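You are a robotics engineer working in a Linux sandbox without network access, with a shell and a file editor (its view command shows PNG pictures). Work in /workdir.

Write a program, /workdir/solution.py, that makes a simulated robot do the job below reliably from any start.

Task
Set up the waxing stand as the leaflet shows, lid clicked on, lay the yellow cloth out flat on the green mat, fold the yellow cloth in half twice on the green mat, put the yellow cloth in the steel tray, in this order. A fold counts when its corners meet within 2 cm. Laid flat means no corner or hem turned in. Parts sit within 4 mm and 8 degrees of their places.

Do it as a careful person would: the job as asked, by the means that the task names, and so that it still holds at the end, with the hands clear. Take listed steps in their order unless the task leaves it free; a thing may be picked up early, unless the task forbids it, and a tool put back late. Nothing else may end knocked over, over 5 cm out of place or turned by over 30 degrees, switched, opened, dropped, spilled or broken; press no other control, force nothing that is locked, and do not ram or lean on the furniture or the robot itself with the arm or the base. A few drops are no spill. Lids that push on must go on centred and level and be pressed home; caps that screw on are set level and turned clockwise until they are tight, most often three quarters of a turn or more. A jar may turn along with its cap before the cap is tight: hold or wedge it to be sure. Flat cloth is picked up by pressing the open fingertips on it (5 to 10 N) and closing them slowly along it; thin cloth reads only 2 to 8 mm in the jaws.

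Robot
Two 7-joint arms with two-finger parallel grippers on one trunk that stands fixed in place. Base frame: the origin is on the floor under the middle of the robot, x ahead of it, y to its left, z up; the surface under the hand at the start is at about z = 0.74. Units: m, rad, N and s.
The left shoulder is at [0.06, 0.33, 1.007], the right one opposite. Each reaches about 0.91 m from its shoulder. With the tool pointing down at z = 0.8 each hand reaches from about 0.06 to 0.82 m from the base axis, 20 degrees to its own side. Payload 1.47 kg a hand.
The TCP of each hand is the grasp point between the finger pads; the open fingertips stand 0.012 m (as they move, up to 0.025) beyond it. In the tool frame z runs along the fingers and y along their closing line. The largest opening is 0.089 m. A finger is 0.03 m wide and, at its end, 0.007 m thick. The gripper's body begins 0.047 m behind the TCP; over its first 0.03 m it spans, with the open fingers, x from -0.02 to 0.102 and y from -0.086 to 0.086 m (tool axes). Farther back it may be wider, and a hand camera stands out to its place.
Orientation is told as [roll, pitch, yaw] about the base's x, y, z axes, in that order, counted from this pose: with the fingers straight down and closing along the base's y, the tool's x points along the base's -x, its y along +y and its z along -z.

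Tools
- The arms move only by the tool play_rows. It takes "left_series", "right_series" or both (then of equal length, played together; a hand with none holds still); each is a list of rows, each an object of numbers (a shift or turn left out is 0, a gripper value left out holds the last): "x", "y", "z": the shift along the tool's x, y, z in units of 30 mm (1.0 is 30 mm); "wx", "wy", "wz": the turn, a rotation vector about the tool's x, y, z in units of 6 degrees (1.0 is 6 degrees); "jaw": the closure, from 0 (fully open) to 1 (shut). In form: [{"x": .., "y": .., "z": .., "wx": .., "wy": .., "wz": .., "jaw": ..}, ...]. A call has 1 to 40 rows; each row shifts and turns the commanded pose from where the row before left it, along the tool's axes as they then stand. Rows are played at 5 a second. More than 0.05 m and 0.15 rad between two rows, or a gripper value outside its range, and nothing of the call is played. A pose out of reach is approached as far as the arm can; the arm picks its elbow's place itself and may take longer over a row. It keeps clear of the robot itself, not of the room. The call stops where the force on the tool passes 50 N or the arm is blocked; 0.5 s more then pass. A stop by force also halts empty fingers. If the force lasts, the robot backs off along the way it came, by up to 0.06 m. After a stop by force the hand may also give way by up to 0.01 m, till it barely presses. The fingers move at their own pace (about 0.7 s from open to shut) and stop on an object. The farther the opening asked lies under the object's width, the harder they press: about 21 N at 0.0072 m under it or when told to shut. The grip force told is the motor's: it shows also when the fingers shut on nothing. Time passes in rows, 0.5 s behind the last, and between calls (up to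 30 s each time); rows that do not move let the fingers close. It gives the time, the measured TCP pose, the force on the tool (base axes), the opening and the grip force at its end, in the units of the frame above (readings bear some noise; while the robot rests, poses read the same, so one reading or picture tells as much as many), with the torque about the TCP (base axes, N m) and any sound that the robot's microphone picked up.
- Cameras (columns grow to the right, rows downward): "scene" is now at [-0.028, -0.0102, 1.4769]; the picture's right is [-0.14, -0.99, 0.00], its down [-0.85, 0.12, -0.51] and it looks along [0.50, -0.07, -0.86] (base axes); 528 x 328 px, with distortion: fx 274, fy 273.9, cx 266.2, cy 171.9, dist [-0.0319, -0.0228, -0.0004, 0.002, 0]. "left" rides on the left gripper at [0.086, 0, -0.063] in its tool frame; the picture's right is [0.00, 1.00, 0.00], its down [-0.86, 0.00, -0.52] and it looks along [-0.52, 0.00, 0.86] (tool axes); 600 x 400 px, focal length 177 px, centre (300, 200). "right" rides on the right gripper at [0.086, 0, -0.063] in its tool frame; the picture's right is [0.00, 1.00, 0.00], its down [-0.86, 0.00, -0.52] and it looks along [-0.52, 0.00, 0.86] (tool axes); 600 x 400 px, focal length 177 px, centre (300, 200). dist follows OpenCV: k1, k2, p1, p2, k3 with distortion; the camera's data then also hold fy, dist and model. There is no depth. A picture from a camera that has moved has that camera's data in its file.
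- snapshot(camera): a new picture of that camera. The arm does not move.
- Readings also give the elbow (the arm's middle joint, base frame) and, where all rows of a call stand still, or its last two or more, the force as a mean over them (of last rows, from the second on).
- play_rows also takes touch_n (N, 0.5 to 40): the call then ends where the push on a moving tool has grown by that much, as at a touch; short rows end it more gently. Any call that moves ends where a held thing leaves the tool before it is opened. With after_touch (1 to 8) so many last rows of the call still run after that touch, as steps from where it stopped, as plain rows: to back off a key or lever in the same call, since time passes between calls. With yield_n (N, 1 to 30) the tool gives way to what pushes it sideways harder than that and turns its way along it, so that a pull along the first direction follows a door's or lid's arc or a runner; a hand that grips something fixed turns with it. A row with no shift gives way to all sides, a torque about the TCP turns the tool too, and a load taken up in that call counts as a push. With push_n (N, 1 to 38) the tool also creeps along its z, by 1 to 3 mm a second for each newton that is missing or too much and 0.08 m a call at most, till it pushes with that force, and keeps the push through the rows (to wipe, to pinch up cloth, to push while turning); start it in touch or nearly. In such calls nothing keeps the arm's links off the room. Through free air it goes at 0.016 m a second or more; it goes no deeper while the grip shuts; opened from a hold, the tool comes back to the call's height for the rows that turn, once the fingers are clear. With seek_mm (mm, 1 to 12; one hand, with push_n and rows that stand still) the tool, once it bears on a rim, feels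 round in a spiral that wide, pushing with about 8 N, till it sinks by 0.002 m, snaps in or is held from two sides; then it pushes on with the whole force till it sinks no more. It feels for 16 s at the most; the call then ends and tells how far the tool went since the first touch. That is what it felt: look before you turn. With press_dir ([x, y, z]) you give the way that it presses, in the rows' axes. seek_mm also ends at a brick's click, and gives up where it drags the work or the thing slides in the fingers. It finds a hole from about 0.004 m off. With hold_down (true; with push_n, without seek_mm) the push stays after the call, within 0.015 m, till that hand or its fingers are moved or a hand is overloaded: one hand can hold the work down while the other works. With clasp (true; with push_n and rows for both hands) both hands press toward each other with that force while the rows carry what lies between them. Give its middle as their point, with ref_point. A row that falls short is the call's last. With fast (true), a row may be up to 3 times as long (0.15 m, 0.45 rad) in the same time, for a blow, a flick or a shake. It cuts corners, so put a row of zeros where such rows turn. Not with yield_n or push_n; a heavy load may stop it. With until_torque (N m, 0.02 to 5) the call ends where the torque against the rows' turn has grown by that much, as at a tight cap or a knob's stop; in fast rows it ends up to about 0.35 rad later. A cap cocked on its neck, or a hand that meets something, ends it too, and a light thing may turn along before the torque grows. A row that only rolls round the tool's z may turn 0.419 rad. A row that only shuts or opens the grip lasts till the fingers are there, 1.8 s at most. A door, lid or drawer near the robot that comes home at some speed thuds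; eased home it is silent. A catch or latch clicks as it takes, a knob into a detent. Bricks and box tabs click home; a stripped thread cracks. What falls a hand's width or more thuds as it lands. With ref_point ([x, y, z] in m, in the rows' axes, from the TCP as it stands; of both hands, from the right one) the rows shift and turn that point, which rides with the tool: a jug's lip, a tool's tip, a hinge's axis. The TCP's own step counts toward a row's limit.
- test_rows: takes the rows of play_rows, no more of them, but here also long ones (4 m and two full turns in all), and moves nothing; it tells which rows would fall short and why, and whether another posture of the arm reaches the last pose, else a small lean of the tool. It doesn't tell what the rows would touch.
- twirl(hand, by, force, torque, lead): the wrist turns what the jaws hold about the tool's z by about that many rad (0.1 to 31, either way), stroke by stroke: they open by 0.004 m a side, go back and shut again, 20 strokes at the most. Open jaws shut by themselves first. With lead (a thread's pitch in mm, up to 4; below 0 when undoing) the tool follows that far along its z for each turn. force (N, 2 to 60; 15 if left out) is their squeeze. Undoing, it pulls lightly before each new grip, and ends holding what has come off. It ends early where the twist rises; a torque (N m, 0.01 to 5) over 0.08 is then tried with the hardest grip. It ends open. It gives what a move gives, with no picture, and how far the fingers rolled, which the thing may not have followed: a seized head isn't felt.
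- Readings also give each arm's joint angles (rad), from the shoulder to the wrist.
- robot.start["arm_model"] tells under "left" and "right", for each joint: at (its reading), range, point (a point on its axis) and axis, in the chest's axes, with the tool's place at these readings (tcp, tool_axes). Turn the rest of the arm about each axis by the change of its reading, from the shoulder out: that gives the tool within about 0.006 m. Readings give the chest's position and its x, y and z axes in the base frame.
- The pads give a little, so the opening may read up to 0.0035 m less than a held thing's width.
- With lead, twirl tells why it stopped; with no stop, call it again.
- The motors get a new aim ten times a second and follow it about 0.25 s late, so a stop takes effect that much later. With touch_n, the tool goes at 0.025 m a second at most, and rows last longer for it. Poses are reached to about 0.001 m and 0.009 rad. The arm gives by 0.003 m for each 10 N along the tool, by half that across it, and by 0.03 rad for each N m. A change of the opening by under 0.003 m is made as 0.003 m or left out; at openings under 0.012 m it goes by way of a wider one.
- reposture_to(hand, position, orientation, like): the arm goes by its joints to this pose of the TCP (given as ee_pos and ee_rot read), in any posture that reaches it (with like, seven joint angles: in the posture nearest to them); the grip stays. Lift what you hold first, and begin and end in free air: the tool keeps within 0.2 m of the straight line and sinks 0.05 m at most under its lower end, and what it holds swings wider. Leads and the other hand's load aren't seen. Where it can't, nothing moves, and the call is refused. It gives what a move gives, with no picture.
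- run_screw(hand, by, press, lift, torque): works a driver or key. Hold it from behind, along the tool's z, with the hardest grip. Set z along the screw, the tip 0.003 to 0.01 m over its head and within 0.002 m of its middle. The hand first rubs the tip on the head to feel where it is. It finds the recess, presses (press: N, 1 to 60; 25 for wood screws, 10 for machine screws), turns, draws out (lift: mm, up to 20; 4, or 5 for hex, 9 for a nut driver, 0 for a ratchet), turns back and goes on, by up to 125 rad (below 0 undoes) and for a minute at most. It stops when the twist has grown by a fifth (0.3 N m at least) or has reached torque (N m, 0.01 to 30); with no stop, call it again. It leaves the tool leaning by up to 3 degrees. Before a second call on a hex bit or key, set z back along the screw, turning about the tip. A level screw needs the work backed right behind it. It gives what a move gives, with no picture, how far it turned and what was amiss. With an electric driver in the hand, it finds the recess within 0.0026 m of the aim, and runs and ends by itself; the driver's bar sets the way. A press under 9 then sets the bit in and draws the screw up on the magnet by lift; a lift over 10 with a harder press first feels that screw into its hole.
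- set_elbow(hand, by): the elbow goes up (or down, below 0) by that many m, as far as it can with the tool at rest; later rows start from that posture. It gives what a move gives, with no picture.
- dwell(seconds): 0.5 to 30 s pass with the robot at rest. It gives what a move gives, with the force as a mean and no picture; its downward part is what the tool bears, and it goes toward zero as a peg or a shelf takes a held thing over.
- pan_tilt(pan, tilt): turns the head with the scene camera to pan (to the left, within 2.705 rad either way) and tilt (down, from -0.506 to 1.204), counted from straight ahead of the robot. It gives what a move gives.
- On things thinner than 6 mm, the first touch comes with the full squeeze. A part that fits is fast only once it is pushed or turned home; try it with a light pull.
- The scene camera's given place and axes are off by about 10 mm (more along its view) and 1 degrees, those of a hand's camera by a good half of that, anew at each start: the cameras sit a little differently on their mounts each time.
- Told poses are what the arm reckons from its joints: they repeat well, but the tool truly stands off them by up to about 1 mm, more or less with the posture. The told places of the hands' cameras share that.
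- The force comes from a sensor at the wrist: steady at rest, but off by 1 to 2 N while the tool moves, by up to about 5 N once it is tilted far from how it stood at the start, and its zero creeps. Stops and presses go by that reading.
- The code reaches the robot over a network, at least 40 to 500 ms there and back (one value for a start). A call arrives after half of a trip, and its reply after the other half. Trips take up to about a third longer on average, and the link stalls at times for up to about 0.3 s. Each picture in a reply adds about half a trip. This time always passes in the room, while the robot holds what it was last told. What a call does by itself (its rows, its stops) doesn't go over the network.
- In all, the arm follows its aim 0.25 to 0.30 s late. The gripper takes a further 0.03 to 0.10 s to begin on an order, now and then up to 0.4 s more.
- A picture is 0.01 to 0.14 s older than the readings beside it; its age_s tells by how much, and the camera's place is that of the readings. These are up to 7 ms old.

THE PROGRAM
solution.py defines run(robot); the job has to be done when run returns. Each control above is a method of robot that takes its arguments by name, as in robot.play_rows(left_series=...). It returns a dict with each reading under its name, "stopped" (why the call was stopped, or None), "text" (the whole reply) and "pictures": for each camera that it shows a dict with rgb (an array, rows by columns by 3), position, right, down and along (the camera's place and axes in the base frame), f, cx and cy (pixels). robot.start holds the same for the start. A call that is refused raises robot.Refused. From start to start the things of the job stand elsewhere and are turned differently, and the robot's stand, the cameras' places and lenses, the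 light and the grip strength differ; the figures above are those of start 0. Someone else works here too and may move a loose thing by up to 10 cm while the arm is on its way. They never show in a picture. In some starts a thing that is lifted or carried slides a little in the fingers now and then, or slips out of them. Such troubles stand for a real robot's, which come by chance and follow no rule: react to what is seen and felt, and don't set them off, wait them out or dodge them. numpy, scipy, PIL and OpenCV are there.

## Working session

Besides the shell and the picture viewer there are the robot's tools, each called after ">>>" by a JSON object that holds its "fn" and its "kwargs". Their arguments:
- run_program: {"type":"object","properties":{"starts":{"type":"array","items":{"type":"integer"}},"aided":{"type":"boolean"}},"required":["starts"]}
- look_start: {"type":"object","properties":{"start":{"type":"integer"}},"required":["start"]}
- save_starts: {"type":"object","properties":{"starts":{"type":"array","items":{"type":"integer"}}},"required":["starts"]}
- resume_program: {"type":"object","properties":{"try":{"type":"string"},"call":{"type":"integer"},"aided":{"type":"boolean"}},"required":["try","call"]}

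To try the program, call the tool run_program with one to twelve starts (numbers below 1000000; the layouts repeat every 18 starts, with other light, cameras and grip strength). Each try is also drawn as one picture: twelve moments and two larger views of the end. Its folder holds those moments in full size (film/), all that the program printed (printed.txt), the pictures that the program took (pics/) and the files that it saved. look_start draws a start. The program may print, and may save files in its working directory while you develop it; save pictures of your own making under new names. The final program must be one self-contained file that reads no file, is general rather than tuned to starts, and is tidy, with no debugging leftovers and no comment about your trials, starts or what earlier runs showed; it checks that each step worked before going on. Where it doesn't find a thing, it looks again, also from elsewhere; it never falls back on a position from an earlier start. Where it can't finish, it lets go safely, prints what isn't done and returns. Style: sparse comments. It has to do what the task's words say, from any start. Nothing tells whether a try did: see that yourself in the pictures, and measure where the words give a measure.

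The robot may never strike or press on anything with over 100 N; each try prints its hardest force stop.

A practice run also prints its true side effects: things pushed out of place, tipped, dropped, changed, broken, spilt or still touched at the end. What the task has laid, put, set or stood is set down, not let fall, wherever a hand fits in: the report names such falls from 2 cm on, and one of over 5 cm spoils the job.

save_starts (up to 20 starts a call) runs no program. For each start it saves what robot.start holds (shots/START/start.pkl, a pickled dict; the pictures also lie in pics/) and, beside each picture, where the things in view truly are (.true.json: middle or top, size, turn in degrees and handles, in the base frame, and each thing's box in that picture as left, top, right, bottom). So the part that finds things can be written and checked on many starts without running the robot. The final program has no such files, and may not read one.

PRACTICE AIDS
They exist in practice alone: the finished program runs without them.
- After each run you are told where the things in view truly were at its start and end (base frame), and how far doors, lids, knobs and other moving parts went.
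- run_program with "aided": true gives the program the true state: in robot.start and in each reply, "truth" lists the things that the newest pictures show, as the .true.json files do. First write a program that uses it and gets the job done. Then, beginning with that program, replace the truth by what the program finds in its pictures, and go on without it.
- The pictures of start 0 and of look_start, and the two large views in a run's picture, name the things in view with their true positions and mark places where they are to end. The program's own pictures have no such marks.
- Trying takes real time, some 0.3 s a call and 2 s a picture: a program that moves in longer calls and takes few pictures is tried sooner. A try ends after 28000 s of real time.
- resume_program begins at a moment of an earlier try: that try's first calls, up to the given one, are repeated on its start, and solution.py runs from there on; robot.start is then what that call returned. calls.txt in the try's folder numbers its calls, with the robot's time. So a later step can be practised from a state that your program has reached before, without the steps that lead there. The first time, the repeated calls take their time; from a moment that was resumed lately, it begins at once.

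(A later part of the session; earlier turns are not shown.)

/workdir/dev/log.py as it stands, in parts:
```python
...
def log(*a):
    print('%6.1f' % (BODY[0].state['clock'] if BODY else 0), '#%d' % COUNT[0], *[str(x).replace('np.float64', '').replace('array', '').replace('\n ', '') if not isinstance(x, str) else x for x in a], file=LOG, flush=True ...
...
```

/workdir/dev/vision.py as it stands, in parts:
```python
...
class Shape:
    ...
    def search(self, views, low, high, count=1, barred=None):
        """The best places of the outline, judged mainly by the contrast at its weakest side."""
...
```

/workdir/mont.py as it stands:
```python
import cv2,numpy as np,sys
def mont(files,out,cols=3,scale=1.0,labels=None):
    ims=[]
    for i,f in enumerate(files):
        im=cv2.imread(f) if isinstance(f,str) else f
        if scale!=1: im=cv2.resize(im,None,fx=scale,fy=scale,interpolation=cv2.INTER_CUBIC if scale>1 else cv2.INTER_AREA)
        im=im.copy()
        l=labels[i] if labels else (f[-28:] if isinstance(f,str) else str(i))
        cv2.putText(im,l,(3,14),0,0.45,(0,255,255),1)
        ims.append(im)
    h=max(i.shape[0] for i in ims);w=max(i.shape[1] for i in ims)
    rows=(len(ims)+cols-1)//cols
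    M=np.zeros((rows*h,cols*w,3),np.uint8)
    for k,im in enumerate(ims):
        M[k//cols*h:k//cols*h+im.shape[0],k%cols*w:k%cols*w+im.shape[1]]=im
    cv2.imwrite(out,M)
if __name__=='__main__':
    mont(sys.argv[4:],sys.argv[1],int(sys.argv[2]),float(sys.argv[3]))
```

```bash
cd /workdir && cat > st.sh <<'EOF'
for d in $(ls -d runs/$1_start* | sort -t t -k4 -n); do [ -n "$2" ] && ! echo " $2 " | grep -q " ${d##*start} " && continue; python3 - $d "${3:-zzzz}" <<'PY'
import re,sys
out=[];reach=0
for l in open(sys.argv[1]+'/log.txt'):
    w=l.split()
    if len(w)<3 or re.search(sys.argv[2],l): continue
    if 'out of reach' in l: reach+=1; continue
    t=None
    if w[2]=='STAGE':
        k=w[3]
        m=re.search(r'open ([\d.]+) (\[.*?\]).*top (-?\d+)',l)
        if k in('drawn','opened','rocked','down'): continue
        if m:
            o,D,top=m.group(1),eval(m.group(2)),m.group(3)
            if k=='iron': t='i%s/%s'%(o[1:] if o[0]=='0' else o,top)
            elif k=='fold1': t='\n  %s F1 %s %s'%(w[1],o,sorted(D)[:2])
            elif k in('fold2','tray'): t='%s %s max%d'%(k.upper(),o,max(D))
            else: t=('\n  %s '%w[1] if k=='rough' else '')+'%s %s/%s'%(k,o,top)
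        else: t=' '.join(w[3:]).replace('. ',' ').replace('.]',']')
    elif w[2]=='flat?': t=re.sub(r'\s+',' ',' '.join(w[2:]).replace('. ',' ').replace('.]',']'))
    elif w[2]=='CRASH': t='CRASH'
    elif 'Error' in l or 'Trouble:' in l: t=l.strip()[-90:]
    elif 'force' in l and '>>' in l: t='FORCE'
    if t:
        if reach: out.append('<reach x%d>'%reach); reach=0
        out.append(t)
print('==',sys.argv[1][5:],' '.join(out))
PY
done
EOF
./st.sh 110 "0 8"; cat sr.py; grep -n "survey" runs/110_start{0,8,11,15}/log.txt | cut -c1-60 | head -50 | awk '{print $1,$3,$5}' | tr '\n' ';'
```

```text
== 110_start0 
  #87 rough 0.82/15 spread 0.92/24 i.92/24 i.93/23 i.96/20 i.96/18 flat? 0.988 [ 9 10 4 3] [[-1 14 -0][ 6 -3 -6]] True 
  #179 rough 0.91/25 spread 0.93/22 i.93/22 i.97/21 i.97/13 flat? 1.003 [3 8 3 5] [[ 2 4 6][ 0 -5 -8]] True 
  #267 F1 0.5 [1, 4] over [ 6 6 10 5] 0.524 <reach x4> FOLD2 0.09 max44 over [ -64 -27 -137 6] 0.119 CRASH
== 110_start8 
  #89 rough 0.83/13 spread 0.94/24 i.94/22 i.95/22 i.97/20 flat? 0.972 [3 4 6 6] [[ 5 6 4][-1 -2 10]] True missed fold_once 
  #173 F1 0.91 [282, 289] 
  #190 rough 0.88/25 spread 0.97/12 i.99/11 i1.0/8 flat? 1.014 [4 2 5 5] [[-0 -0 2][-4 -4 -5]] True 
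  #258 F1 0.51 [2, 4] over [1 6 7 4] 0.517 FOLD2 0.26 max15 over [-0 4 3 5] 0.261 CRASH
import sys,glob,cv2,pickle,numpy as np
from mont import mont
from sv import *
# sr.py cols scale run ... ; every survey pair of a (resumed) run, laid flat
def lay(d,fs):
    S=pickle.load(open(d+'/site.pkl','rb')); plan=Plan(S['mat'][:2]-0.22,S['mat'][:2]+0.22,0.001); tot=0;W=0
    for f in fs:
        cam=f.split('_')[-1][:-4]; v=View(pic(f),S['mounts'].get(cam,np.zeros(6)))
        laid=np.stack([plan.of(v,np.ascontiguousarray(v.rgb[...,i]),0.745) for i in (2,1,0)],-1)
        w=(np.isfinite(laid[...,0])/np.linalg.norm(level(plan.xy,0.745)-v.position,axis=-1)**40)[...,None]
        tot=tot+w*np.nan_to_num(laid);W=W+w
    im=(tot/np.maximum(W,1e-9))[::-1,::-1]
    return np.ascontiguousarray(np.clip(im*220/np.percentile(im,97),0,255).astype(np.uint8))
ims=[];names=[]
for a in sys.argv[3:]:
    r,_,sel=a.partition(':'); d=glob.glob('runs/'+(r.replace('_','_start') if '_' in r else r+'_*'))[0]
    fs=sorted(f for f in glob.glob(d+'/pics/*.png') if not f.split('/')[-1].startswith('000'))
    n=lambda f:int(f.split('/')[-1].split('_')[0])
    pairs=[(f,g) for f,g in zip(fs,fs[1:]) if f.endswith('left.png') and g.endswith('right.png') and n(g)==n(f)+1 and abs(pic(f)['position'][2]-1.02)<0.03 and abs(pic(g)['position'][2]-1.02)<0.03]
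    for k in ([int(k) for k in sel.split(',')] if sel else range(len(pairs))):
        if -len(pairs)<=k<len(pairs): ims.append(lay(d,pairs[k])); names.append(f'{r}:{k}')
mont(ims,'v/a.png',int(sys.argv[1]),float(sys.argv[2]),names)
runs/110_start0/log.txt:41: #87 0.85;runs/110_start0/log.txt:67: #122 0.954;runs/110_start0/log.txt:74: #132 0.945;runs/110_start0/log.txt:80: #143 0.962;runs/110_start0/log.txt:86: #152 0.98;runs/110_start0/log.txt:92: #160 0.988;runs/110_start0/log.txt:107: #179 0.929;runs/110_start0/log.txt:129: #210 0.959;runs/110_start0/log.txt:136: #222 0.962;runs/110_start0/log.txt:143: #231 0.994;runs/110_start0/log.txt:150: #241 1.003;runs/110_start0/log.txt:174: #267 0.524;runs/110_start0/log.txt:206: #313 0.119;runs/110_start8/log.txt:40: #89 0.848;runs/110_start8/log.txt:57: #115 0.948;runs/110_start8/log.txt:64: #128 0.943;runs/110_start8/log.txt:69: #137 0.957;runs/110_start8/log.txt:76: #149 0.972;runs/110_start8/log.txt:98: #173 0.92;runs/110_start8/log.txt:111: #190 0.912;runs/110_start8/log.txt:132: #220 0.981;runs/110_start8/log.txt:137: #229 1.004;runs/110_start8/log.txt:143: #239 1.014;runs/110_start8/log.txt:159: #258 0.517;runs/110_start8/log.txt:185: #294 0.261;runs/110_start11/log.txt:34: #70 0.853;runs/110_start11/log.txt:58: #101 0.963;runs/110_start11/log.txt:65: #111 0.977;runs/110_start11/log.txt:70: #120 0.988;runs/110_start11/log.txt:79: #132 0.988;runs/110_start11/log.txt:101: #155 0.932;runs/110_start11/log.txt:114: #172 0.917;runs/110_start11/log.txt:133: #199 0.958;runs/110_start11/log.txt:139: #208 0.969;runs/110_start11/log.txt:148: #221 0.981;runs/110_start11/log.txt:153: #229 0.982;runs/110_start11/log.txt:160: #239 0.982;runs/110_start11/log.txt:174: #255 0.941;runs/110_start15/log.txt:38: #80 0.845;runs/110_start15/log.txt:59: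 #110 0.95;runs/110_start15/log.txt:64: #118 0.962;runs/110_start15/log.txt:70: #127 0.966;runs/110_start15/log.txt:77: #137 0.968;runs/110_start15/log.txt:82: #145 0.971;runs/110_start15/log.txt:97: #163 0.917;runs/110_start15/log.txt:118: #193 0.944;runs/110_start15/log.txt:124: #204 0.96;runs/110_start15/log.txt:130: #213 0.975;runs/110_start15/log.txt:136: #222 0.978;runs/110_start15/log.txt:145: #235 0.978;
```

```bash
cd /workdir && python3 sr.py 4 1 110_10:0,1 110_8:0,1 110_11:0,1 110_15:0,1 110_0:0,1 110_8:4 110_11:4
```

```text
(no output)
```

View /workdir/v/a.png

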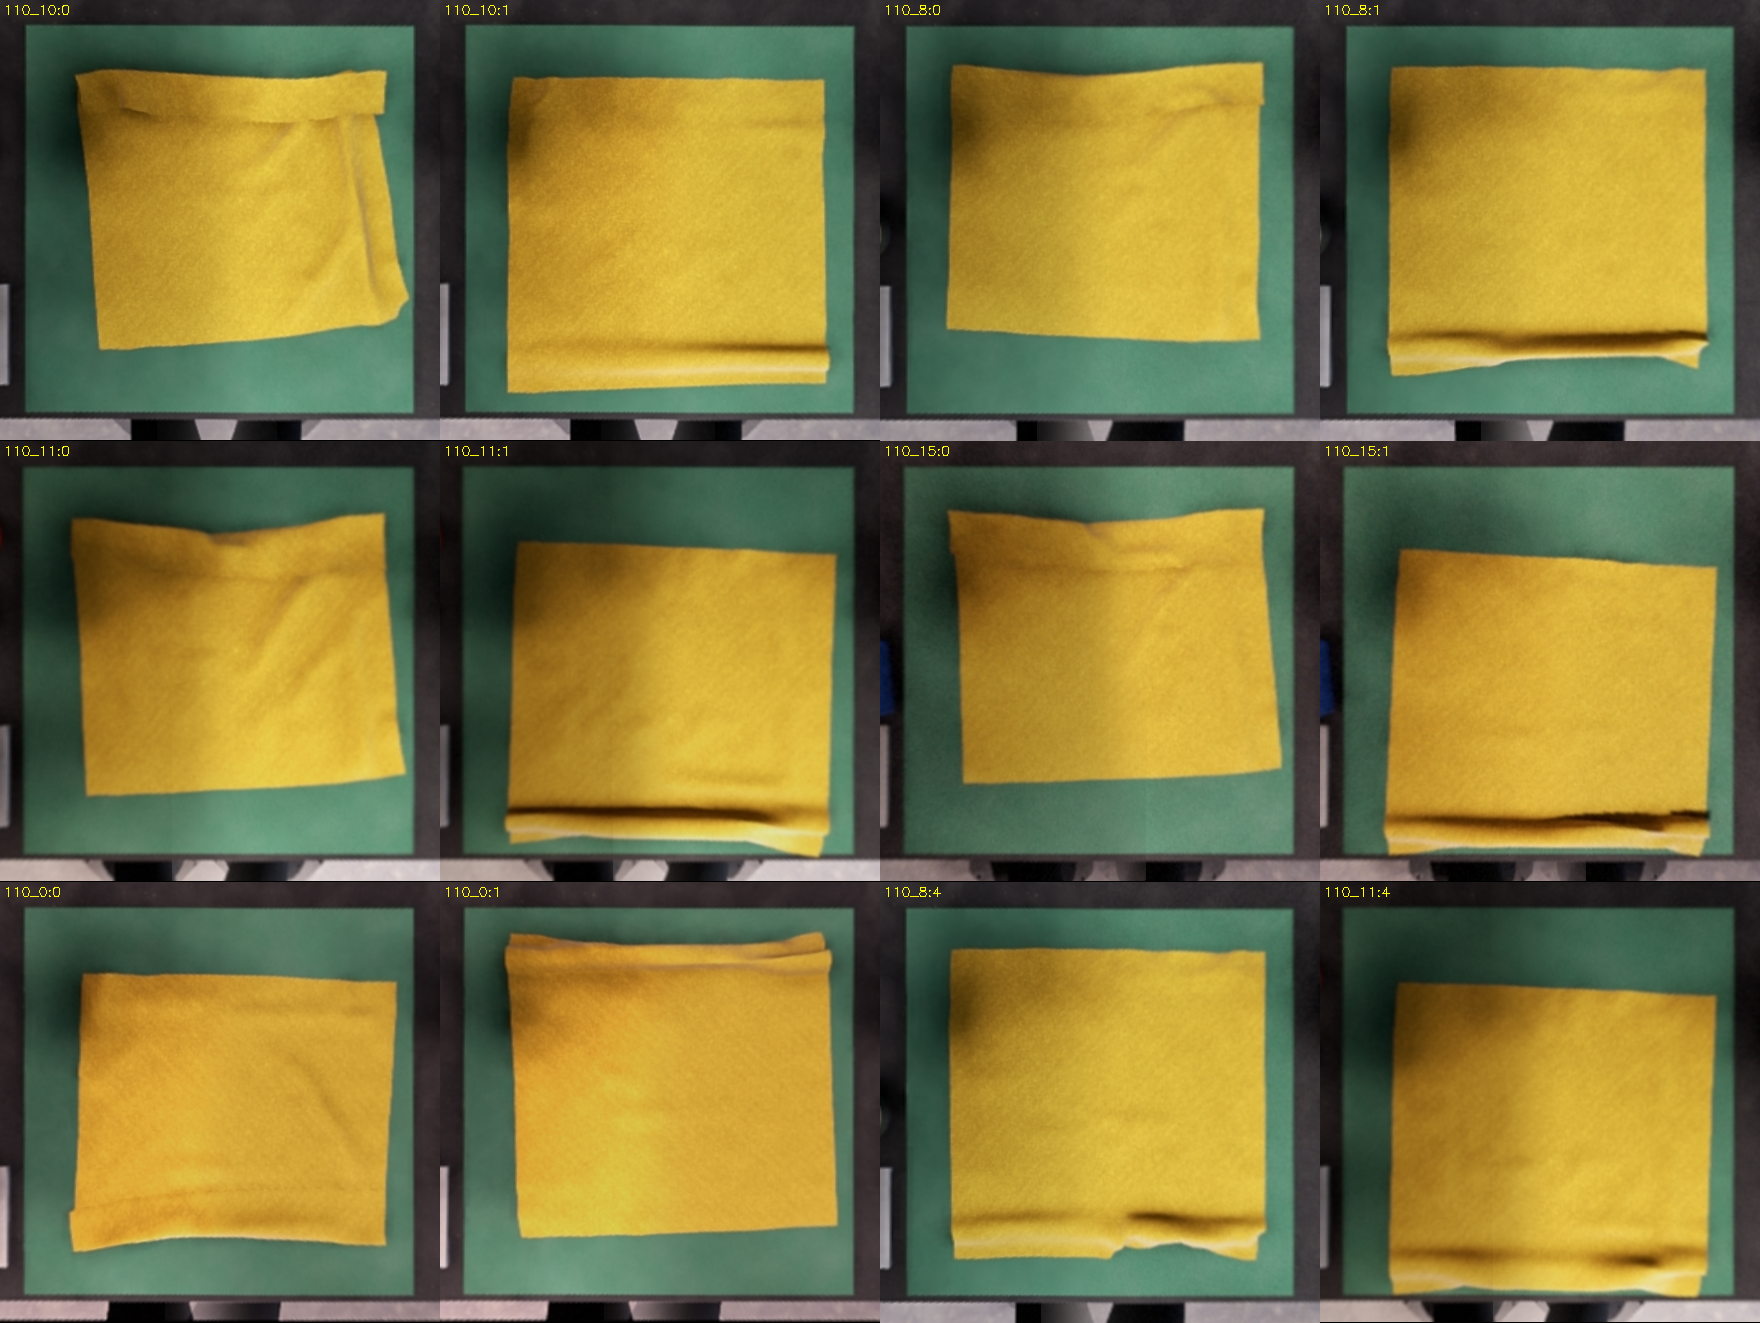

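```bash
cd /workdir && cat pe.py; python3 pe.py 107 109 110 2>&1 | cut -c1-170; sed -n 34,58p runs/110_start11/log.txt | cut -c1-220
```

```text
import re,glob,sys,numpy as np
rows=[]
for r in sys.argv[1:]:
  for d in sorted(glob.glob(f'runs/{r}_start*')):
    L=open(d+'/log.txt').read().split('\n'); o=None; fresh=False
    for i,l in enumerate(L):
        if ' survey ' in l and 'TRUE' in L[i+1]:
            o=np.array(eval(re.search(r'\[\[.*\]\]',L[i+1]).group(0)))[:,:2]; op=float(re.search(r'open ([\d.]+)',L[i+1]).group(1)); fresh=True
        if ' pinched ' in l:
            P=eval(l.split('pinched')[1])
            if fresh and len(P)==2 and op>0.75:
                W=eval([m for m in L[i:i+4] if 'lifted' in m][0].split('lifted')[1])
                nxt=[m for m in L[i:] if 'STAGE' in m][0].split('STAGE')[1].split()[0]
                T=np.array(eval(re.search(r'\[\[.*\]\]',[m for m in L[i:i+5] if 'TRUE' in m][0]).group(0)))[:,:2]
                for (p,lean,w),w2,h in zip(P,W,'LR'):
                    p=np.array(p[:2])+0.025*np.array(lean)
                    two=np.argsort(-o[:,1])[:2] if h=='L' else np.argsort(o[:,1])[:2]
                    a,b=sorted(two,key=lambda k:np.linalg.norm(o[k]-p)); u=(o[b]-o[a])/np.linalg.norm(o[b]-o[a])
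                    s=(p-o[a])@u; n=np.linalg.norm(o[b]-o[a]); ins=abs(np.cross(np.r_[u,0],np.r_[p-o[a],0])[2])
                    got=(n-np.linalg.norm(T[a]-T[b]))
                    if s>0.1: rows.append(('fold',d[5:],h,round(abs(s-n/2)*1000,1),round(ins*1000),round(n*1000),round(w*1e4),round(w2*1e4),round(got*1000)))
                    elif nxt in('spread','F-1','F+1','rough'): rows.append(('F',d[5:],h,round((s-0.0316)*1000,1),round(ins*1000),round(n*1000),round(w*1e4),round(w2*1e4),round(got*1000)))
            fresh=False
for r in sorted(rows,key=lambda r:(r[0],r[3])): print(*r)
F 110_start10 R -18.1 4 190 24 24 24
F 109_start9 L -9.3 10 247 0 0 8
F 109_start15 L -8.5 11 265 20 20 16
F 110_start15 L -7.4 10 306 45 20 23
F 109_start13 R -6.2 13 201 20 20 24
F 110_start9 L -6.1 13 237 67 20 25
F 110_start15 L -4.7 9 304 47 20 22
F 110_start8 R -4.6 14 282 21 21 18
F 110_start11 L -4.5 9 287 21 21 17
F 109_start3 R -4.3 14 196 20 20 19
F 110_start11 R -4.3 11 285 31 21 16
F 109_start13 L -4.2 15 213 20 20 34
F 110_start0 L -4.2 12 238 44 21 33
F 110_start15 R -4.0 13 291 45 20 19
F 109_start15 R -3.8 13 303 47 20 19
F 110_start0 L -3.8 12 288 27 23 18
F 110_start1 L -3.8 12 313 21 21 23
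F 110_start1 R -3.8 11 308 57 21 27
F 109_start0 L -3.6 13 210 48 21 33
F 110_start15 R -3.5 11 303 40 20 22
F 110_start8 L -3.4 13 289 21 21 6
F 110_start11 R -3.3 11 296 21 21 19
F 110_start1 R -3.2 13 308 53 21 27
F 110_start11 L -3.2 9 310 47 21 28
F 110_start0 R -3.1 11 209 21 21 31
F 110_start9 R -3.1 11 208 20 20 31
F 109_start0 R -3.0 14 202 48 21 26
F 110_start1 L -3.0 14 266 32 21 27
F 110_start1 L -2.9 14 314 61 21 22
F 109_start9 R -2.8 12 279 48 20 19
F 110_start2 L -2.7 13 207 40 20 29
F 110_start0 R -2.5 12 280 36 21 5
F 110_start17 R -2.2 14 310 20 20 21
F 109_start5 L -2.0 14 234 21 21 24
F 109_start9 L -1.9 11 288 20 20 19
F 109_start1 L -1.6 15 230 21 21 25
F 110_start5 R -1.6 18 207 21 21 25
F 110_start17 L -1.4 30 306 56 20 44
F 110_start5 L -1.1 14 213 32 21 26
F 110_start8 R -1.1 14 281 36 21 18
F 109_start8 L -1.0 12 233 21 21 19
F 109_start2 R -0.9 17 234 40 20 31
F 110_start3 L -0.9 12 240 20 20 28
F 109_start2 L -0.7 13 204 40 20 24
F 109_start7 L -0.7 13 218 40 21 29
F 109_start9 L -0.7 13 286 76 20 10
F 110_start2 R -0.7 16 239 44 20 32
F 110_start1 L -0.5 13 259 53 21 19
F 110_start15 L -0.5 13 231 20 20 27
F 110_start3 R -0.5 13 209 20 20 29
F 110_start0 R -0.4 10 315 21 21 29
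F 110_start17 R -0.3 13 309 20 20 19
F 109_start9 R -0.2 10 308 20 20 24
F 109_start10 R -0.1 16 236 20 20 26
F 110_start10 L -0.1 13 235 20 20 27
F 109_start15 R 0.0 14 206 20 20 24
F 109_start7 R -0.0 14 239 47 21 26
F 110_start11 R -0.0 11 281 21 21 3
F 109_start9 R 0.2 12 240 59 20 28
F 109_start8 R 0.5 17 234 44 21 24
F 110_start8 L 0.5 15 211 21 21 29
F 110_start17 L 0.6 14 186 20 20 25
F 109_start15 L 0.7 13 235 55 20 30
F 110_start8 R 0.7 17 235 32 23 36
F 109_start15 L 0.8 12 284 20 20 19
F 110_start11 L 0.8 11 280 47 21 21
F 110_start15 L 0.8 13 280 20 20 17
F 110_start17 L 0.8 31 309 20 20 46
F 110_start0 L 0.9 10 313 21 21 26
F 110_start8 L 0.9 14 252 21 21 20
F 110_start17 L 1.0 14 283 20 20 15
F 109_start10 L 1.2 13 205 20 20 27
F 109_start17 L 1.2 14 239 20 20 26
F 110_start15 L 1.2 13 280 20 20 16
F 110_start7 L 1.3 10 197 40 21 -5
F 110_start15 R 1.4 12 203 35 20 24
F 110_start15 R 1.9 15 282 53 20 2
F 110_start11 L 2.0 13 238 39 21 28
F 110_start15 R 2.0 13 282 20 20 7
F 109_start3 L 2.1 11 286 20 20 26
F 109_start17 L 2.3 15 282 20 20 16
F 109_start1 R 2.4 13 206 57 21 26
F 109_start5 R 2.4 17 239 38 21 29
F 110_start11 R 2.4 14 205 31 21 24
F 110_start1 R 3.3 16 235 57 21 26
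F 110_start7 R 3.3 10 217 21 21 27
F 110_start17 R 3.8 14 258 64 20 7
F 110_start1 R 4.2 13 282 36 21 2
F 109_start17 R 4.3 16 204 60 20 23
F 109_start15 R 4.7 13 281 20 20 7
F 109_start17 R 5.0 12 301 68 20 14
F 110_start17 R 5.7 15 209 68 20 24
F 110_start17 R 6.0 13 266 56 20 9
F 110_start17 L 7.8 13 264 60 20 8
fold 109_start8 L 0.0 15 307 21 21 22
fold 109_start1 L 0.3 16 307 44 21 18
fold 109_start8 R 0.3 15 314 23 23 26
fold 109_start13 L 0.4 16 316 51 20 26
fold 109_start2 R 0.4 17 313 32 20 24
fold 107_start2 R 0.5 19 311 0 0 10
fold 109_start0 L 0.5 14 315 44 21 26
fold 110_start3 R 0.5 12 311 27 20 23
fold 110_start5 R 0.5 14 315 21 21 26
fold 110_start10 R 0.6 14 312 52 20 23
fold 110_start8 L 0.6 13 310 32 21 21
fold 110_start8 L 0.7 10 309 21 21 20
fold 110_start5 L 0.8 12 313 38 21 23
fold 109_start2 L 0.9 13 315 20 20 27
fold 109_start0 R 1.0 13 314 36 21 26
fold 110_start8 R 1.0 14 315 21 21 27
fold 107_start10 R 1.1 12 312 48 20 26
fold 110_start10 L 1.1 9 315 20 20 28
fold 110_start8 R 1.1 8 308 36 21 24
fold 110_start11 L 1.2 6 312 39 21 24
fold 109_start5 R 1.3 14 314 28 24 27
fold 109_start3 R 1.4 10 312 20 20 26
fold 110_start9 L 1.4 11 313 0 0 13
fold 107_start10 L 1.8 11 305 36 20 23
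fold 110_start3 L 1.9 11 308 25 25 22
fold 107_start2 L 2.0 10 309 40 20 19
fold 110_start9 R 2.1 11 315 53 20 28
fold 109_start10 L 2.2 13 315 44 20 26
fold 109_start5 L 2.2 13 311 32 21 23
fold 110_start11 R 2.2 9 302 29 23 14
fold 109_start7 R 2.5 11 314 44 21 27
fold 109_start10 R 2.6 17 313 0 0 2
fold 110_start2 R 2.6 15 314 20 20 25
fold 110_start2 L 3.4 13 315 40 20 26
fold 107_start9 L 3.7 14 314 20 20 28
fold 109_start7 L 3.7 14 313 55 21 24
fold 110_start0 L 3.7 11 307 48 21 21
fold 109_start13 R 4.1 15 308 20 20 23
fold 109_start1 R 4.2 15 316 0 0 8
fold 109_start9 L 5.0 11 312 0 0 18
fold 110_start0 R 5.4 8 312 0 0 5
fold 109_start3 L 5.6 6 310 20 20 29
fold 109_start3 R 6.8 11 284 20 20 6
fold 109_start3 R 9.2 12 277 25 25 5
fold 109_start9 R 9.4 6 293 48 20 17
fold 107_start9 R 9.9 13 305 0 0 3
fold 107_start0 R 12.9 11 278 76 21 11
fold 107_start0 L 13.5 12 289 71 21 16
fold 109_start3 L 14.3 8 280 32 20 4
fold 109_start3 L 16.1 9 275 20 20 2
 172.8 #70 survey 0.853 True blunt [6. 8. 3. 3.] sides [311. 275. 317. 258.]
 172.8 #70    TRUE  [[0.676, -0.221, 0.745], [0.687, 0.09, 0.745], [0.449, 0.076, 0.744], [0.472, -0.241, 0.744]] open 0.82 top 0.758 d01 12 23 30 02 13 [311, 238, 318, 205, 374, 395]
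 172.8 #70 STAGE rough open 0.82 [311, 238, 318, 205, 374, 395] xy  z [1, 1, 0, 0] top 14
 172.8 #70 tip [0.4499 0.0776] [0.9978 0.0659] [ 0.0263 -0.9997] True [148, 148]
 172.8 #70 tip [ 0.4709 -0.2418] [0.9908 0.1354] [-0.1187  0.9929] True [100, 148]
 181.4 #73   imbalance [ 0.32 -0.4 ] [(8.3), (8.6)]
 183.2 #74   imbalance [ 0.03 -0.3 ] [(8.3), (8.6)]
 185.0 #75   imbalance [ 0.01 -0.41] [(7.7), (10.8)]
 186.9 #76   imbalance [ 0.1  -0.12] [(8.2), (9.1)]
 196.3 #77 pinched [(([0.4833, 0.0647, 0.769 ]), ([ 0., -0.]), 0.0039), (([ 0.5044, -0.2234,  0.7688]), ([ 0., -0.]), 0.0031)]
 197.9 #78 lifted [0.0021, 0.0021]
 197.9 #78    TRUE  [[0.657, -0.224, 0.745], [0.679, 0.09, 0.745], [0.469, 0.077, 0.744], [0.477, -0.239, 0.744]] open 0.77 top 0.762 d01 12 23 30 02 13 [315, 210, 316, 181, 355, 386]
 206.7 #82 hanging 0.294 room 0.054 0.1 [(-0.1), (0.5)]
 206.7 #82    TRUE  [[0.767, -0.228, 0.773], [0.778, 0.085, 0.763], [0.768, 0.089, 1.023], [0.751, -0.218, 1.012]] open 0.12 top 1.05 d01 12 23 30 02 13 [313, 260, 308, 240, 404, 393]
 212.5 #85 laid
 212.5 #85    TRUE  [[0.751, -0.229, 0.744], [0.764, 0.082, 0.744], [0.499, 0.094, 0.786], [0.486, -0.221, 0.776]] open 0.86 top 0.813 d01 12 23 30 02 13 [311, 269, 315, 267, 412, 412]
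 212.5 #85 landing lean 0.9
 219.0 #89    TRUE landed [[0.704, -0.232, 0.744], [0.718, 0.082, 0.744], [0.45, 0.094, 0.744], [0.438, -0.22, 0.744]] open 0.85 top 0.763 d01 12 23 30 02 13 [314, 268, 314, 266, 413, 412]
 224.4 #91   imbalance [-0.46 -0.41] [(7.0), (5.7)]
 226.2 #92   imbalance [-0.44 -0.12] [(7.3), (5.9)]
 228.0 #93   imbalance [-0.86 -0.14] [(5.5), (6.5)]
 229.8 #94   imbalance [-0.33 -0.18] [(6.5), (6.3)]
 231.7 #95   imbalance [-0.08  0.16] [(9.4), (8.2)]
 239.2 #98    >> play_rows ['stopped in row 2 (right hand): the held thing left the tool; the commanded pose is now the measured one']
 242.0 #101 survey 0.963 True blunt [ 3.  5.  8. 13.] sides [316. 298. 308. 301.]
```

```bash
cd /workdir && cat > sp.py <<'EOF'
import re,glob,sys,numpy as np
rows=[]
for r in sys.argv[1:]:
  for d in sorted(glob.glob(f'runs/{r}_start*')):
    L=open(d+'/log.txt').read().split('\n')
    for i,l in enumerate(L):
        if 'TRUE landed' in l:
            C=lambda l:np.array(eval(re.search(r'\[\[.*\]\]',l).group(0)))
            j=max(k for k in range(i) if ' hanging ' in L[k])
            gap=float(L[j].split()[3]); tr=re.sub(r'[(),]','',L[j][L[j].index('['):])
            H=C(L[j+1]); up=np.argsort(-H[:,2])[:2]; up=up[np.argsort(-H[up,1])]; top=float(re.search(r'top ([\d.]+)',L[j+1]).group(1))
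            Ld=C(l)
            S=[m for m in L[i:] if 'STAGE spread' in m]
            if not S: continue
            o=re.search(r'open ([\d.]+).*top (\d+)',S[0])
            P=eval([m for m in L[:j] if ' pinched ' in m][-1].split('pinched')[1])
            rows.append((int(o.group(2)),o.group(1),d[5:],l.split()[1],'gap',gap,tr,'flapz',((top-H[up,2])*1000).round().tolist(),'hem hang',round(1000*np.linalg.norm(H[up[0]]-H[up[1]])),'landed',round(1000*np.linalg.norm(Ld[up[0]]-Ld[up[1]])),re.search(r'top ([\d.]+)',l).group(1),re.search(r'open ([\d.]+)',l).group(1),'w',[round(p[2]*1e4) for p in P]))
for r in sorted(rows): print(*r)
EOF
python3 sp.py 109 110
```

```text
10 0.98 110_start5 #89 gap 0.288 [0.2 0.1 1.8] flapz [28.0, 29.0] hem hang 319 landed 318 0.76 0.86 w [32, 21]
11 0.94 109_start7 #108 gap 0.294 [-0.0 0.1 0.1] flapz [26.0, 29.0] hem hang 311 landed 317 0.76 0.82 w [40, 47]
11 0.97 110_start17 #112 gap 0.294 [0.6 0.5 0.3] flapz [27.0, 43.0] hem hang 306 landed 317 0.763 0.84 w [20, 68]
12 0.96 110_start1 #120 gap 0.294 [0.0 0.4 0.1] flapz [28.0, 40.0] hem hang 312 landed 315 0.76 0.85 w [32, 57]
12 0.96 110_start10 #91 gap 0.294 [0.2 0.1 0.2] flapz [26.0, 15.0] hem hang 302 landed 317 0.761 0.85 w [20, 24]
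12 0.97 109_start10 #88 gap 0.294 [0.3 0.1 0.3] flapz [30.0, 28.0] hem hang 316 landed 318 0.761 0.86 w [20, 20]
12 0.97 110_start1 #194 gap 0.294 [0.1 0.2] flapz [28.0, 40.0] hem hang 312 landed 318 0.76 0.85 w [53, 36]
12 0.97 110_start17 #191 gap 0.294 [0.0 -0.1] flapz [40.0, 44.0] hem hang 302 landed 315 0.757 0.84 w [60, 64]
12 0.97 110_start8 #210 gap 0.294 [0.3 0.2 0.6] flapz [27.0, 27.0] hem hang 319 landed 320 0.761 0.85 w [21, 36]
13 0.96 110_start2 #88 gap 0.294 [-0.1 0.1 -0.0] flapz [33.0, 29.0] hem hang 314 landed 319 0.761 0.87 w [40, 44]
13 0.97 109_start1 #100 gap 0.294 [0.2 0.0 0.1] flapz [31.0, 29.0] hem hang 310 landed 319 0.76 0.86 w [21, 57]
14 0.95 109_start5 #110 gap 0.294 [0.2 0.5 0.5] flapz [26.0, 41.0] hem hang 312 landed 316 0.761 0.84 w [21, 38]
14 0.95 109_start8 #110 gap 0.294 [-0.3 -0.2 1.0] flapz [25.0, 40.0] hem hang 315 landed 315 0.76 0.83 w [21, 44]
14 0.96 109_start2 #91 gap 0.294 [0.0 0.1 0.0] flapz [27.0, 28.0] hem hang 313 landed 318 0.761 0.85 w [40, 40]
14 0.96 110_start3 #92 gap 0.294 [0.3 0.2] flapz [27.0, 28.0] hem hang 314 landed 316 0.761 0.85 w [20, 20]
16 0.69 109_start17 #148 gap 0.294 [-0.2 -0.1 0.1] flapz [28.0, 44.0] hem hang 306 landed 289 0.767 0.68 w [20, 68]
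16 0.94 110_start17 #278 gap 0.294 [0.2 0.2] flapz [28.0, 43.0] hem hang 303 landed 306 0.762 0.84 w [20, 56]
19 0.91 109_start9 #213 gap 0.294 [-0.0 0.0] flapz [33.0, 25.0] hem hang 311 landed 310 0.766 0.85 w [76, 48]
20 0.92 109_start3 #115 gap 0.288 [-0.1 0.3 2.8] flapz [24.0, 26.0] hem hang 315 landed 313 0.763 0.84 w [20, 20]
20 0.96 109_start0 #101 gap 0.294 [-0.1 0.2] flapz [24.0, 23.0] hem hang 317 landed 316 0.761 0.84 w [48, 48]
20 0.97 109_start13 #99 gap 0.294 [0.0 0.0 0.0] flapz [25.0, 26.0] hem hang 313 landed 314 0.76 0.86 w [20, 20]
20 0.97 110_start9 #105 gap 0.294 [0.0 0.1] flapz [25.0, 23.0] hem hang 316 landed 314 0.761 0.87 w [67, 20]
21 0.9 110_start7 #275 gap 0.294 [0.2 0.0 0.4] flapz [37.0, 36.0] hem hang 294 landed 297 0.763 0.8 w [40, 21]
21 0.92 110_start11 #188 gap 0.294 [0.4 0.4] flapz [27.0, 37.0] hem hang 306 landed 312 0.766 0.86 w [47, 21]
21 0.93 110_start11 #89 gap 0.294 [-0.1 0.5] flapz [27.0, 38.0] hem hang 308 landed 314 0.763 0.85 w [39, 31]
22 0.91 110_start15 #180 gap 0.294 [0.1 0.0] flapz [25.0, 42.0] hem hang 308 landed 315 0.762 0.85 w [20, 53]
22 0.92 110_start15 #97 gap 0.294 [0.2 0.1] flapz [23.0, 38.0] hem hang 307 landed 312 0.761 0.85 w [20, 35]
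22 0.93 110_start0 #200 gap 0.294 [0.1 0.4] flapz [25.0, 37.0] hem hang 315 landed 315 0.762 0.85 w [27, 36]
23 0.88 109_start15 #139 gap 0.294 [-0.3 -0.4] flapz [25.0, 35.0] hem hang 305 landed 316 0.759 0.79 w [20, 20]
23 0.89 109_start9 #108 gap 0.294 [0.2 0.2] flapz [13.0, 48.0] hem hang 312 landed 312 0.769 0.84 w [20]
23 0.93 110_start15 #272 gap 0.294 [0.1 -0.2] flapz [26.0, 41.0] hem hang 309 landed 315 0.762 0.85 w [20, 20]
24 0.92 110_start0 #112 gap 0.294 [0.1 0.4] flapz [25.0, 38.0] hem hang 317 landed 316 0.762 0.85 w [44, 21]
24 0.94 110_start8 #106 gap 0.288 [0.0 0.0 1.5] flapz [26.0, 28.0] hem hang 309 landed 302 0.759 0.85 w [21, 32]
25 0.87 109_start15 #89 gap 0.294 [0.0 0.2] flapz [23.0, 40.0] hem hang 306 landed 311 0.76 0.78 w [55, 20]
26 0.72 109_start17 #95 gap 0.294 [0.3 0.2 0.2] flapz [27.0, 45.0] hem hang 308 landed 280 0.77 0.65 w [20, 60]
```

```bash
cd /workdir && for v in 7 8; do echo "--- v$v"; awk '/def spread/,/def unpinch/' dev/cloth_v$v.py | cut -c1-200; done; cat dev/run_spread.py | cut -c1-200
```

```text
--- v7
--- v8
def run(robot):
    b=Body(robot);site=Site(b)
    site.find_mat();log('mat',site.mat)
    views=site.study_mat('left');site.note_leaflet(views);site.park('left')
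    site.study_mat('right');site.park('right');checkpoint(site,'calibrated');log(site.mat,site.leaflet)
    c=Cloth(site)
    refresh()
    variant=VARIANT(site)
    if not c.open_up(): log('FAILED');return
    seen=c.survey();checkpoint(site,'rough')
    if not c.relay(seen,variant): log('FAILED relay');return
    seen=c.survey();checkpoint(site,'laid')
    for i in range(2):
        if seen.share<0.8: log('FAILED share');return
        if not c.square_up(seen): break
        seen=c.survey();checkpoint(site,'squared')
    if not c.fold_once(seen): log('FAILED fold');return
    seen=c.survey();checkpoint(site,'folded')
def VARIANT(site):
    tray=true('steel tray')
    known={0:(0.403,-0.431),1:(0.551,-0.322),2:(0.56,-0.314),3:(0.454,-0.261),4:(0.377,-0.396),5:(0.581,-0.278),6:(0.471,-0.431),7:(0.565,-0.333),8:(0.535,-0.368),9:(0.418,-0.461),10:(0.466,-0.368),11
    if not tray: return 3
    return min(known,key=lambda k:np.linalg.norm(np.array(known[k])-tray[0]['centre'][:2]))%4
```

```bash
cd /workdir && grep -n "def " dev/cloth_v8.py | sed -n '30,70p' | awk '{print $3}' | tr '\n' ' '; echo; awk '/def flip_down|def finish|def final|def flat_lay|def lay_flat|def relay/,/^$/' dev/cloth_v8.py | cut -c1-200 | head -60; cat dev/run_pass.py | cut -c1-180 | head -75
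```

```text
level_pads(self, rise(self, pinch(self, close(self, close_again(self, fingertips(self, gather(self, holding(self, carry(self, held(hand, let_go(self, find(self): view_heap(self): over_rim(self, take_tip(self, merit(tip): trail(self, corner_pinch(self, pair(self, tension(self): hang(self, lay(self, open_up(self, lay_flat(self): unpinch(self, iron(self, smooth(self, surplus(self, parted_evenly(self, fold(self, to(*points, leaning(hand, fold_once(self, on_edge(hand, fold_again(self, find_tray(self): stow(self, stow2(self, put_down(self): outline(seen, is_flat(self, 
    def lay_flat(self):
        """Lays the cloth down from two neighbouring corners and smooths out the pinches."""
        end, yaws = self.end, {h: side * np.pi / 2 for h, side in SIDE.items()}
        stop = end * (CLOTH / 2 - FLAP - 0.034)
        gap = self.lay(-0.2 * end, stop - 0.04 * end, CLOTH - FLAP, CLOTH - 0.022, yaws)
        upright = {h: Pose(self.spot(stop, side * gap / 2, 0.772), yaws[h]) for h, side in SIDE.items()}
        lean = next(a for a in np.arange(0.65, -0.01, -0.05) if a < 0.01 or all(stretch(h, swung(p, [a * end, 0])) < ARM_SPAN for h, p in upright.items()))
        for back, above in ((0, 0.034), (0.008, 0.005)):
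            self.carry({h: [swung(p, [lean * end, 0]).shifted([-back * end, 0, above])] for h, p in upright.items()}, step=0.01)
        log('lean', round(lean, 2)); refresh('left'); cloth_truth('landed')
        self.carry({h: [p.shifted([-0.008 * end, 0, 0])] for h, p in upright.items()})
        jaws = self.unpinch(HANDS, np.array([end, 0]))
        self.drag({h: np.array([0.012 * end, side * 0.003]) for h, side in SIDE.items()}, {h: [jaws] * 4 for h in HANDS}, 8)
        self.rise(HANDS)

GRASPS = {'a': (0.023, 0.023, 45, 0.038), 'a2': (0.032, 0.015, 45, 0.038), 'c': (0.031, 0.013, 0, 0.038), 'b': (0.024, 0.024, 135, 0.04), 'F': (0.013, 0.032, 90, 0.038)}
def rough(self, twists):
    end, turn = self.end, self.end * np.pi / 4
    self.aside('left')
    inward = self.take_tip()
    face_up = self.body.aim['right'].yaw + np.pi / 2 - bearing(inward)
    for twist in twists:
        tail = self.trail(face_up + twist)
        seen = self.look_at('left', tail, np.pi / 2)
        pinch = self.corner_pinch('left', seen, [0, 1], turn, 0.013, 0.05)
        if not pinch and twist == twists[-1]:
            tip, inw = seen.tip([0, 1])
            pinch = Pinch.around(tip + 0.04 * inw, turned(inw, -turn), 0.04, np.pi / 2 + turn)
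        if pinch and self.pinch({'left': pinch}):
            break
        self.aside('left')
    else:
        return False
    yaws = {'left': np.pi / 2 + turn, 'right': self.body.aim['right'].yaw}
    self.lay(0.19 * end, -0.11 * end, 0.26, 0.36, yaws, -0.8 * end * (twist * end < 0))
    self.let_go('right', away=(-0.01 * end, -0.07))
    seen = self.look_at('right', self.spot(0.07 * end, -0.02, 0), turn - np.pi / 2); cloth_truth('kite')
    pinch = self.corner_pinch('right', seen, [end, -0.3], turn, 0.015, 0.04)
    if not (pinch and self.pinch({'right': pinch})):
        return False
    yaws = {h: side * np.pi / 2 for h, side in SIDE.items()}
    gap = self.lay(0.21 * end, -0.09 * end, CLOTH - FLAP, CLOTH - 0.03, yaws)
    self.carry(self.pair(-0.14 * end, 0.785, gap, yaws))
    self.let_go(*HANDS, away=(-0.01 * end, 0))
    return True
def spread(self, seen, end, kind, lean):
    u, v, angle, width = GRASPS[kind]
    pinches, yaws, outward = {}, {}, {}
    c, s = np.cos(np.radians(angle)), np.sin(np.radians(angle))
    for h, side in SIDE.items():
        corner, hems = seen.corner([end, side])
        along, inward = hems[::side * end]
        log('tip', corner, along, inward, [round(1000 * x) for x in (seen.straight(corner, along, inward), seen.straight(corner, inward, along))])
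        yaws[h] = side * {45: np.pi / 2 + end * np.pi / 4, 0: np.pi, 90: np.pi / 2, 135: np.pi / 2 - end * np.pi / 4}[angle]
        pinches[h] = Pinch.around(corner + u * inward + v * along, c * inward + s * along, width, yaws[h])
        outward[h] = np.array([end * s, side * c]) * (angle != 135)
    if not self.pinch(pinches): return False
    inner = np.array([u, v]) + width / 2 * np.array([c, s]) * (angle != 135)
    stop, apart = end * (CLOTH / 2 - inner[1] - 0.012), CLOTH - 2 * inner[0] - 0.016 * (angle == 135)
    self.least_gap = apart - 0.03
    gap = self.lay(-0.2 * end, stop - 0.04 * end, CLOTH - inner[1] + 0.015, apart + 0.006, yaws)
    self.least_gap = 0.265
    low = {h: self.touching(h, self.spot(stop, side * gap / 2, 0)[:2], yaws[h], 0, LYING + 0.003) for h, side in SIDE.items()}
    for back, above in ((-0.008, 0.025), (0.004, 0.003)):
        self.carry({h: [drawn_in(h, swung(p, lean * outward[h]).shifted([-back * end, 0, above + 0.012 * lean]))] for h, p in low.items()}, step=0.01)
    self.carry({h: [p.shifted([-0.004 * end, 0, 0])] for h, p in low.items()})
    refresh('left'); cloth_truth('landed')
    self.bear({h: 1 for h in HANDS}, 7)
    for begin, opening in ((0, 0.02), (0.02, width + 0.012)):
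        jaws = np.linspace(jaw_for(max(begin, 0.012)), jaw_for(opening), 5 if opening < 0.03 else 8)
        self.drag({h: outward[h] * (opening - begin) / 2 for h in HANDS}, {h: jaws for h in HANDS}, 7)
        if not begin:
            self.level_pads({h: jaws[-1] for h in HANDS}, 7)
    self.drag({h: np.array([0.016 * end, side * 0.004]) for h, side in SIDE.items()}, {h: [jaws[-1]] * 4 for h in HANDS}, 7)
    self.rise(HANDS)
    return True
Cloth.rough, Cloth.spread, Cloth.least_gap = rough, spread, 0.265
@guarded
def run(robot):
    import os
    b,site,c=calibrated(robot); log('cwd', os.getcwd())
    k=variant()
    ok=c.attempt(c.rough,(1.3,0.9,1.6)); seen=c.survey(); stage('rough')
    kinds=list(GRASPS); end=c.end
    for i in range(5):
        if seen.share<0.6: break
        kind=kinds[(k+i)%5]
        done=c.attempt(c.spread,seen,end,kind,0.4*(kind!='F')+0.9*(kind=='F')); seen=c.survey(); stage('%s%+d'%(kind,end))
        if done and 0.46<site.mat[0]<0.6: end=-end
```

```bash
cd /workdir && sed -n 175,204p runs/110_start0/log.txt | grep -v imbal | cut -c1-260; grep -A3 CRASH runs/110_start0/log.txt | cut -c1-200|tail -3;  tail -4 runs/110_start0/log.txt | cut -c1-200; tail -3 runs/110_start9/log.txt | cut -c1-200; grep -n "fold 2" runs/110_start*/log.txt | cut -c1-130
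```

```text
 533.8 #267    TRUE  [[0.394, 0.088, 0.745], [0.396, 0.085, 0.746], [0.412, -0.231, 0.745], [0.412, -0.23, 0.744]] open 0.5 top 0.751 d01 12 23 30 02 13 [4, 316, 1, 319, 320, 315]
 533.8 #267 STAGE fold1 open 0.5 [4, 316, 1, 319, 320, 315] xy [4, 316, 1, 319, 320, 315] z [1, 2, 1, 0] top 7
 533.8 #267 STAGE over [ 6.  6. 10.  5.] 0.524
 533.8 #267 fold 2 [ 0.3965 -0.0736] [ 0.556  -0.0634] right 0.1 0.014205886676470991
 565.4 #283 STAGE rocked open 0.51 [7, 310, 3, 319, 315, 313] xy [6, 310, 3, 319, 315, 313] z [1, 3, 1, 0] top 10
 584.4 #290 pinched [(([ 0.4068, -0.0732,  0.7726]), ([0.39, 0.02]), 0.0032), (([ 0.5418, -0.0635,  0.7702]), ([-0.09,  0.  ]), 0.0071)]
 587.6 #292 lifted [0.0032, 0.0021]
 587.6 #292    TRUE  [[0.39, 0.069, 0.748], [0.399, 0.065, 0.748], [0.411, -0.212, 0.745], [0.409, -0.216, 0.744]] open 0.46 top 0.783 d01 12 23 30 02 13 [10, 277, 5, 286, 282, 281]
 587.6 #293   lengths left [146. 147.]
 587.6 #293    TRUE  [[0.39, 0.069, 0.748], [0.399, 0.065, 0.748], [0.411, -0.212, 0.745], [0.409, -0.216, 0.744]] open 0.46 top 0.783 d01 12 23 30 02 13 [10, 277, 5, 286, 282, 281]
 587.6 #294   lengths right [149. 140.]
 587.6 #294    TRUE  [[0.39, 0.069, 0.748], [0.399, 0.065, 0.748], [0.411, -0.212, 0.745], [0.409, -0.216, 0.744]] open 0.46 top 0.783 d01 12 23 30 02 13 [10, 277, 5, 286, 282, 281]
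 593.9 #298    TRUE hang [[0.391, 0.05, 0.765], [0.409, 0.045, 0.769], [0.405, 0.023, 0.772], [0.401, 0.022, 0.764]] open 0.09 top 0.928 d01 12 23 30 02 13 [19, 23, 9, 30, 31, 25]
 598.3 #300    elbow right 0.14 play_rows
 598.3 #300    >> play_rows ['left hand out of reach, approached as far as the arm can: row 11 (row 11: the arm would meet the other arm; short by 0.012 m and 0.052 rad)']
 600.3 #302    >> play_rows ['left hand out of reach, approached as far as the arm can: row 1 (row 1: the arm would meet the other arm; short by 0.007 m and 0.035 rad)']
 602.5 #304    >> play_rows ['left hand out of reach, approached as far as the arm can: row 1 (row 1: the arm would meet the other arm; short by 0.007 m and 0.017 rad)']
 603.5 #306 STAGE down open 0.25 [13, 8, 10, 10, 16, 5] xy [13, 7, 10, 10, 16, 4] z [2, 3, 0, 0] top 26
    try: f(robot)
         ~^^^^^^^
  File "solution.py", line 1837, in run
    if self.body.state['clock'] > LIMIT[0]: raise Trouble('time')
                                            ^^^^^^^^^^^^^^^^^^^^^
<run_path>.Trouble: time

    raise Trouble('the yellow cloth is not to be seen')
<run_path>.Trouble: the yellow cloth is not to be seen

runs/110_start0/log.txt:178: 533.8 #267 fold 2 [ 0.3965 -0.0736] [ 0.556  -0.0634] right 0.1 0.014205886676470991
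runs/110_start10/log.txt:86: 302.6 #141 fold 2 [ 0.4183 -0.0118] [ 0.5774 -0.0122] right 0.1 0.013564529640885836
runs/110_start2/log.txt:93: 294.2 #146 fold 2 [0.4169 0.0397] [0.5739 0.0374] right 0.1 0.011439410616790699
runs/110_start3/log.txt:101: 331.2 #156 fold 2 [0.4096 0.0859] [0.5674 0.0859] right 0.1 0.012160249662983486
runs/110_start3/log.txt:137: 427.6 #200 fold 2 [0.4097 0.0914] [0.5679 0.0851] right 0.1 0.012746733498870191
runs/110_start5/log.txt:78: 279.3 #129 fold 2 [0.4177 0.0438] [0.5741 0.0376] right 0.1 0.01100204039671869
runs/110_start8/log.txt:163: 549.6 #258 fold 2 [ 0.4075 -0.0148] [ 0.5655 -0.0136] right 0.1 0.012522500719378299
runs/110_start9/log.txt:117: 358.6 #184 fold 2 [ 0.3722 -0.1128] [ 0.5302 -0.1131] right 0.1 0.01243598624540014
```

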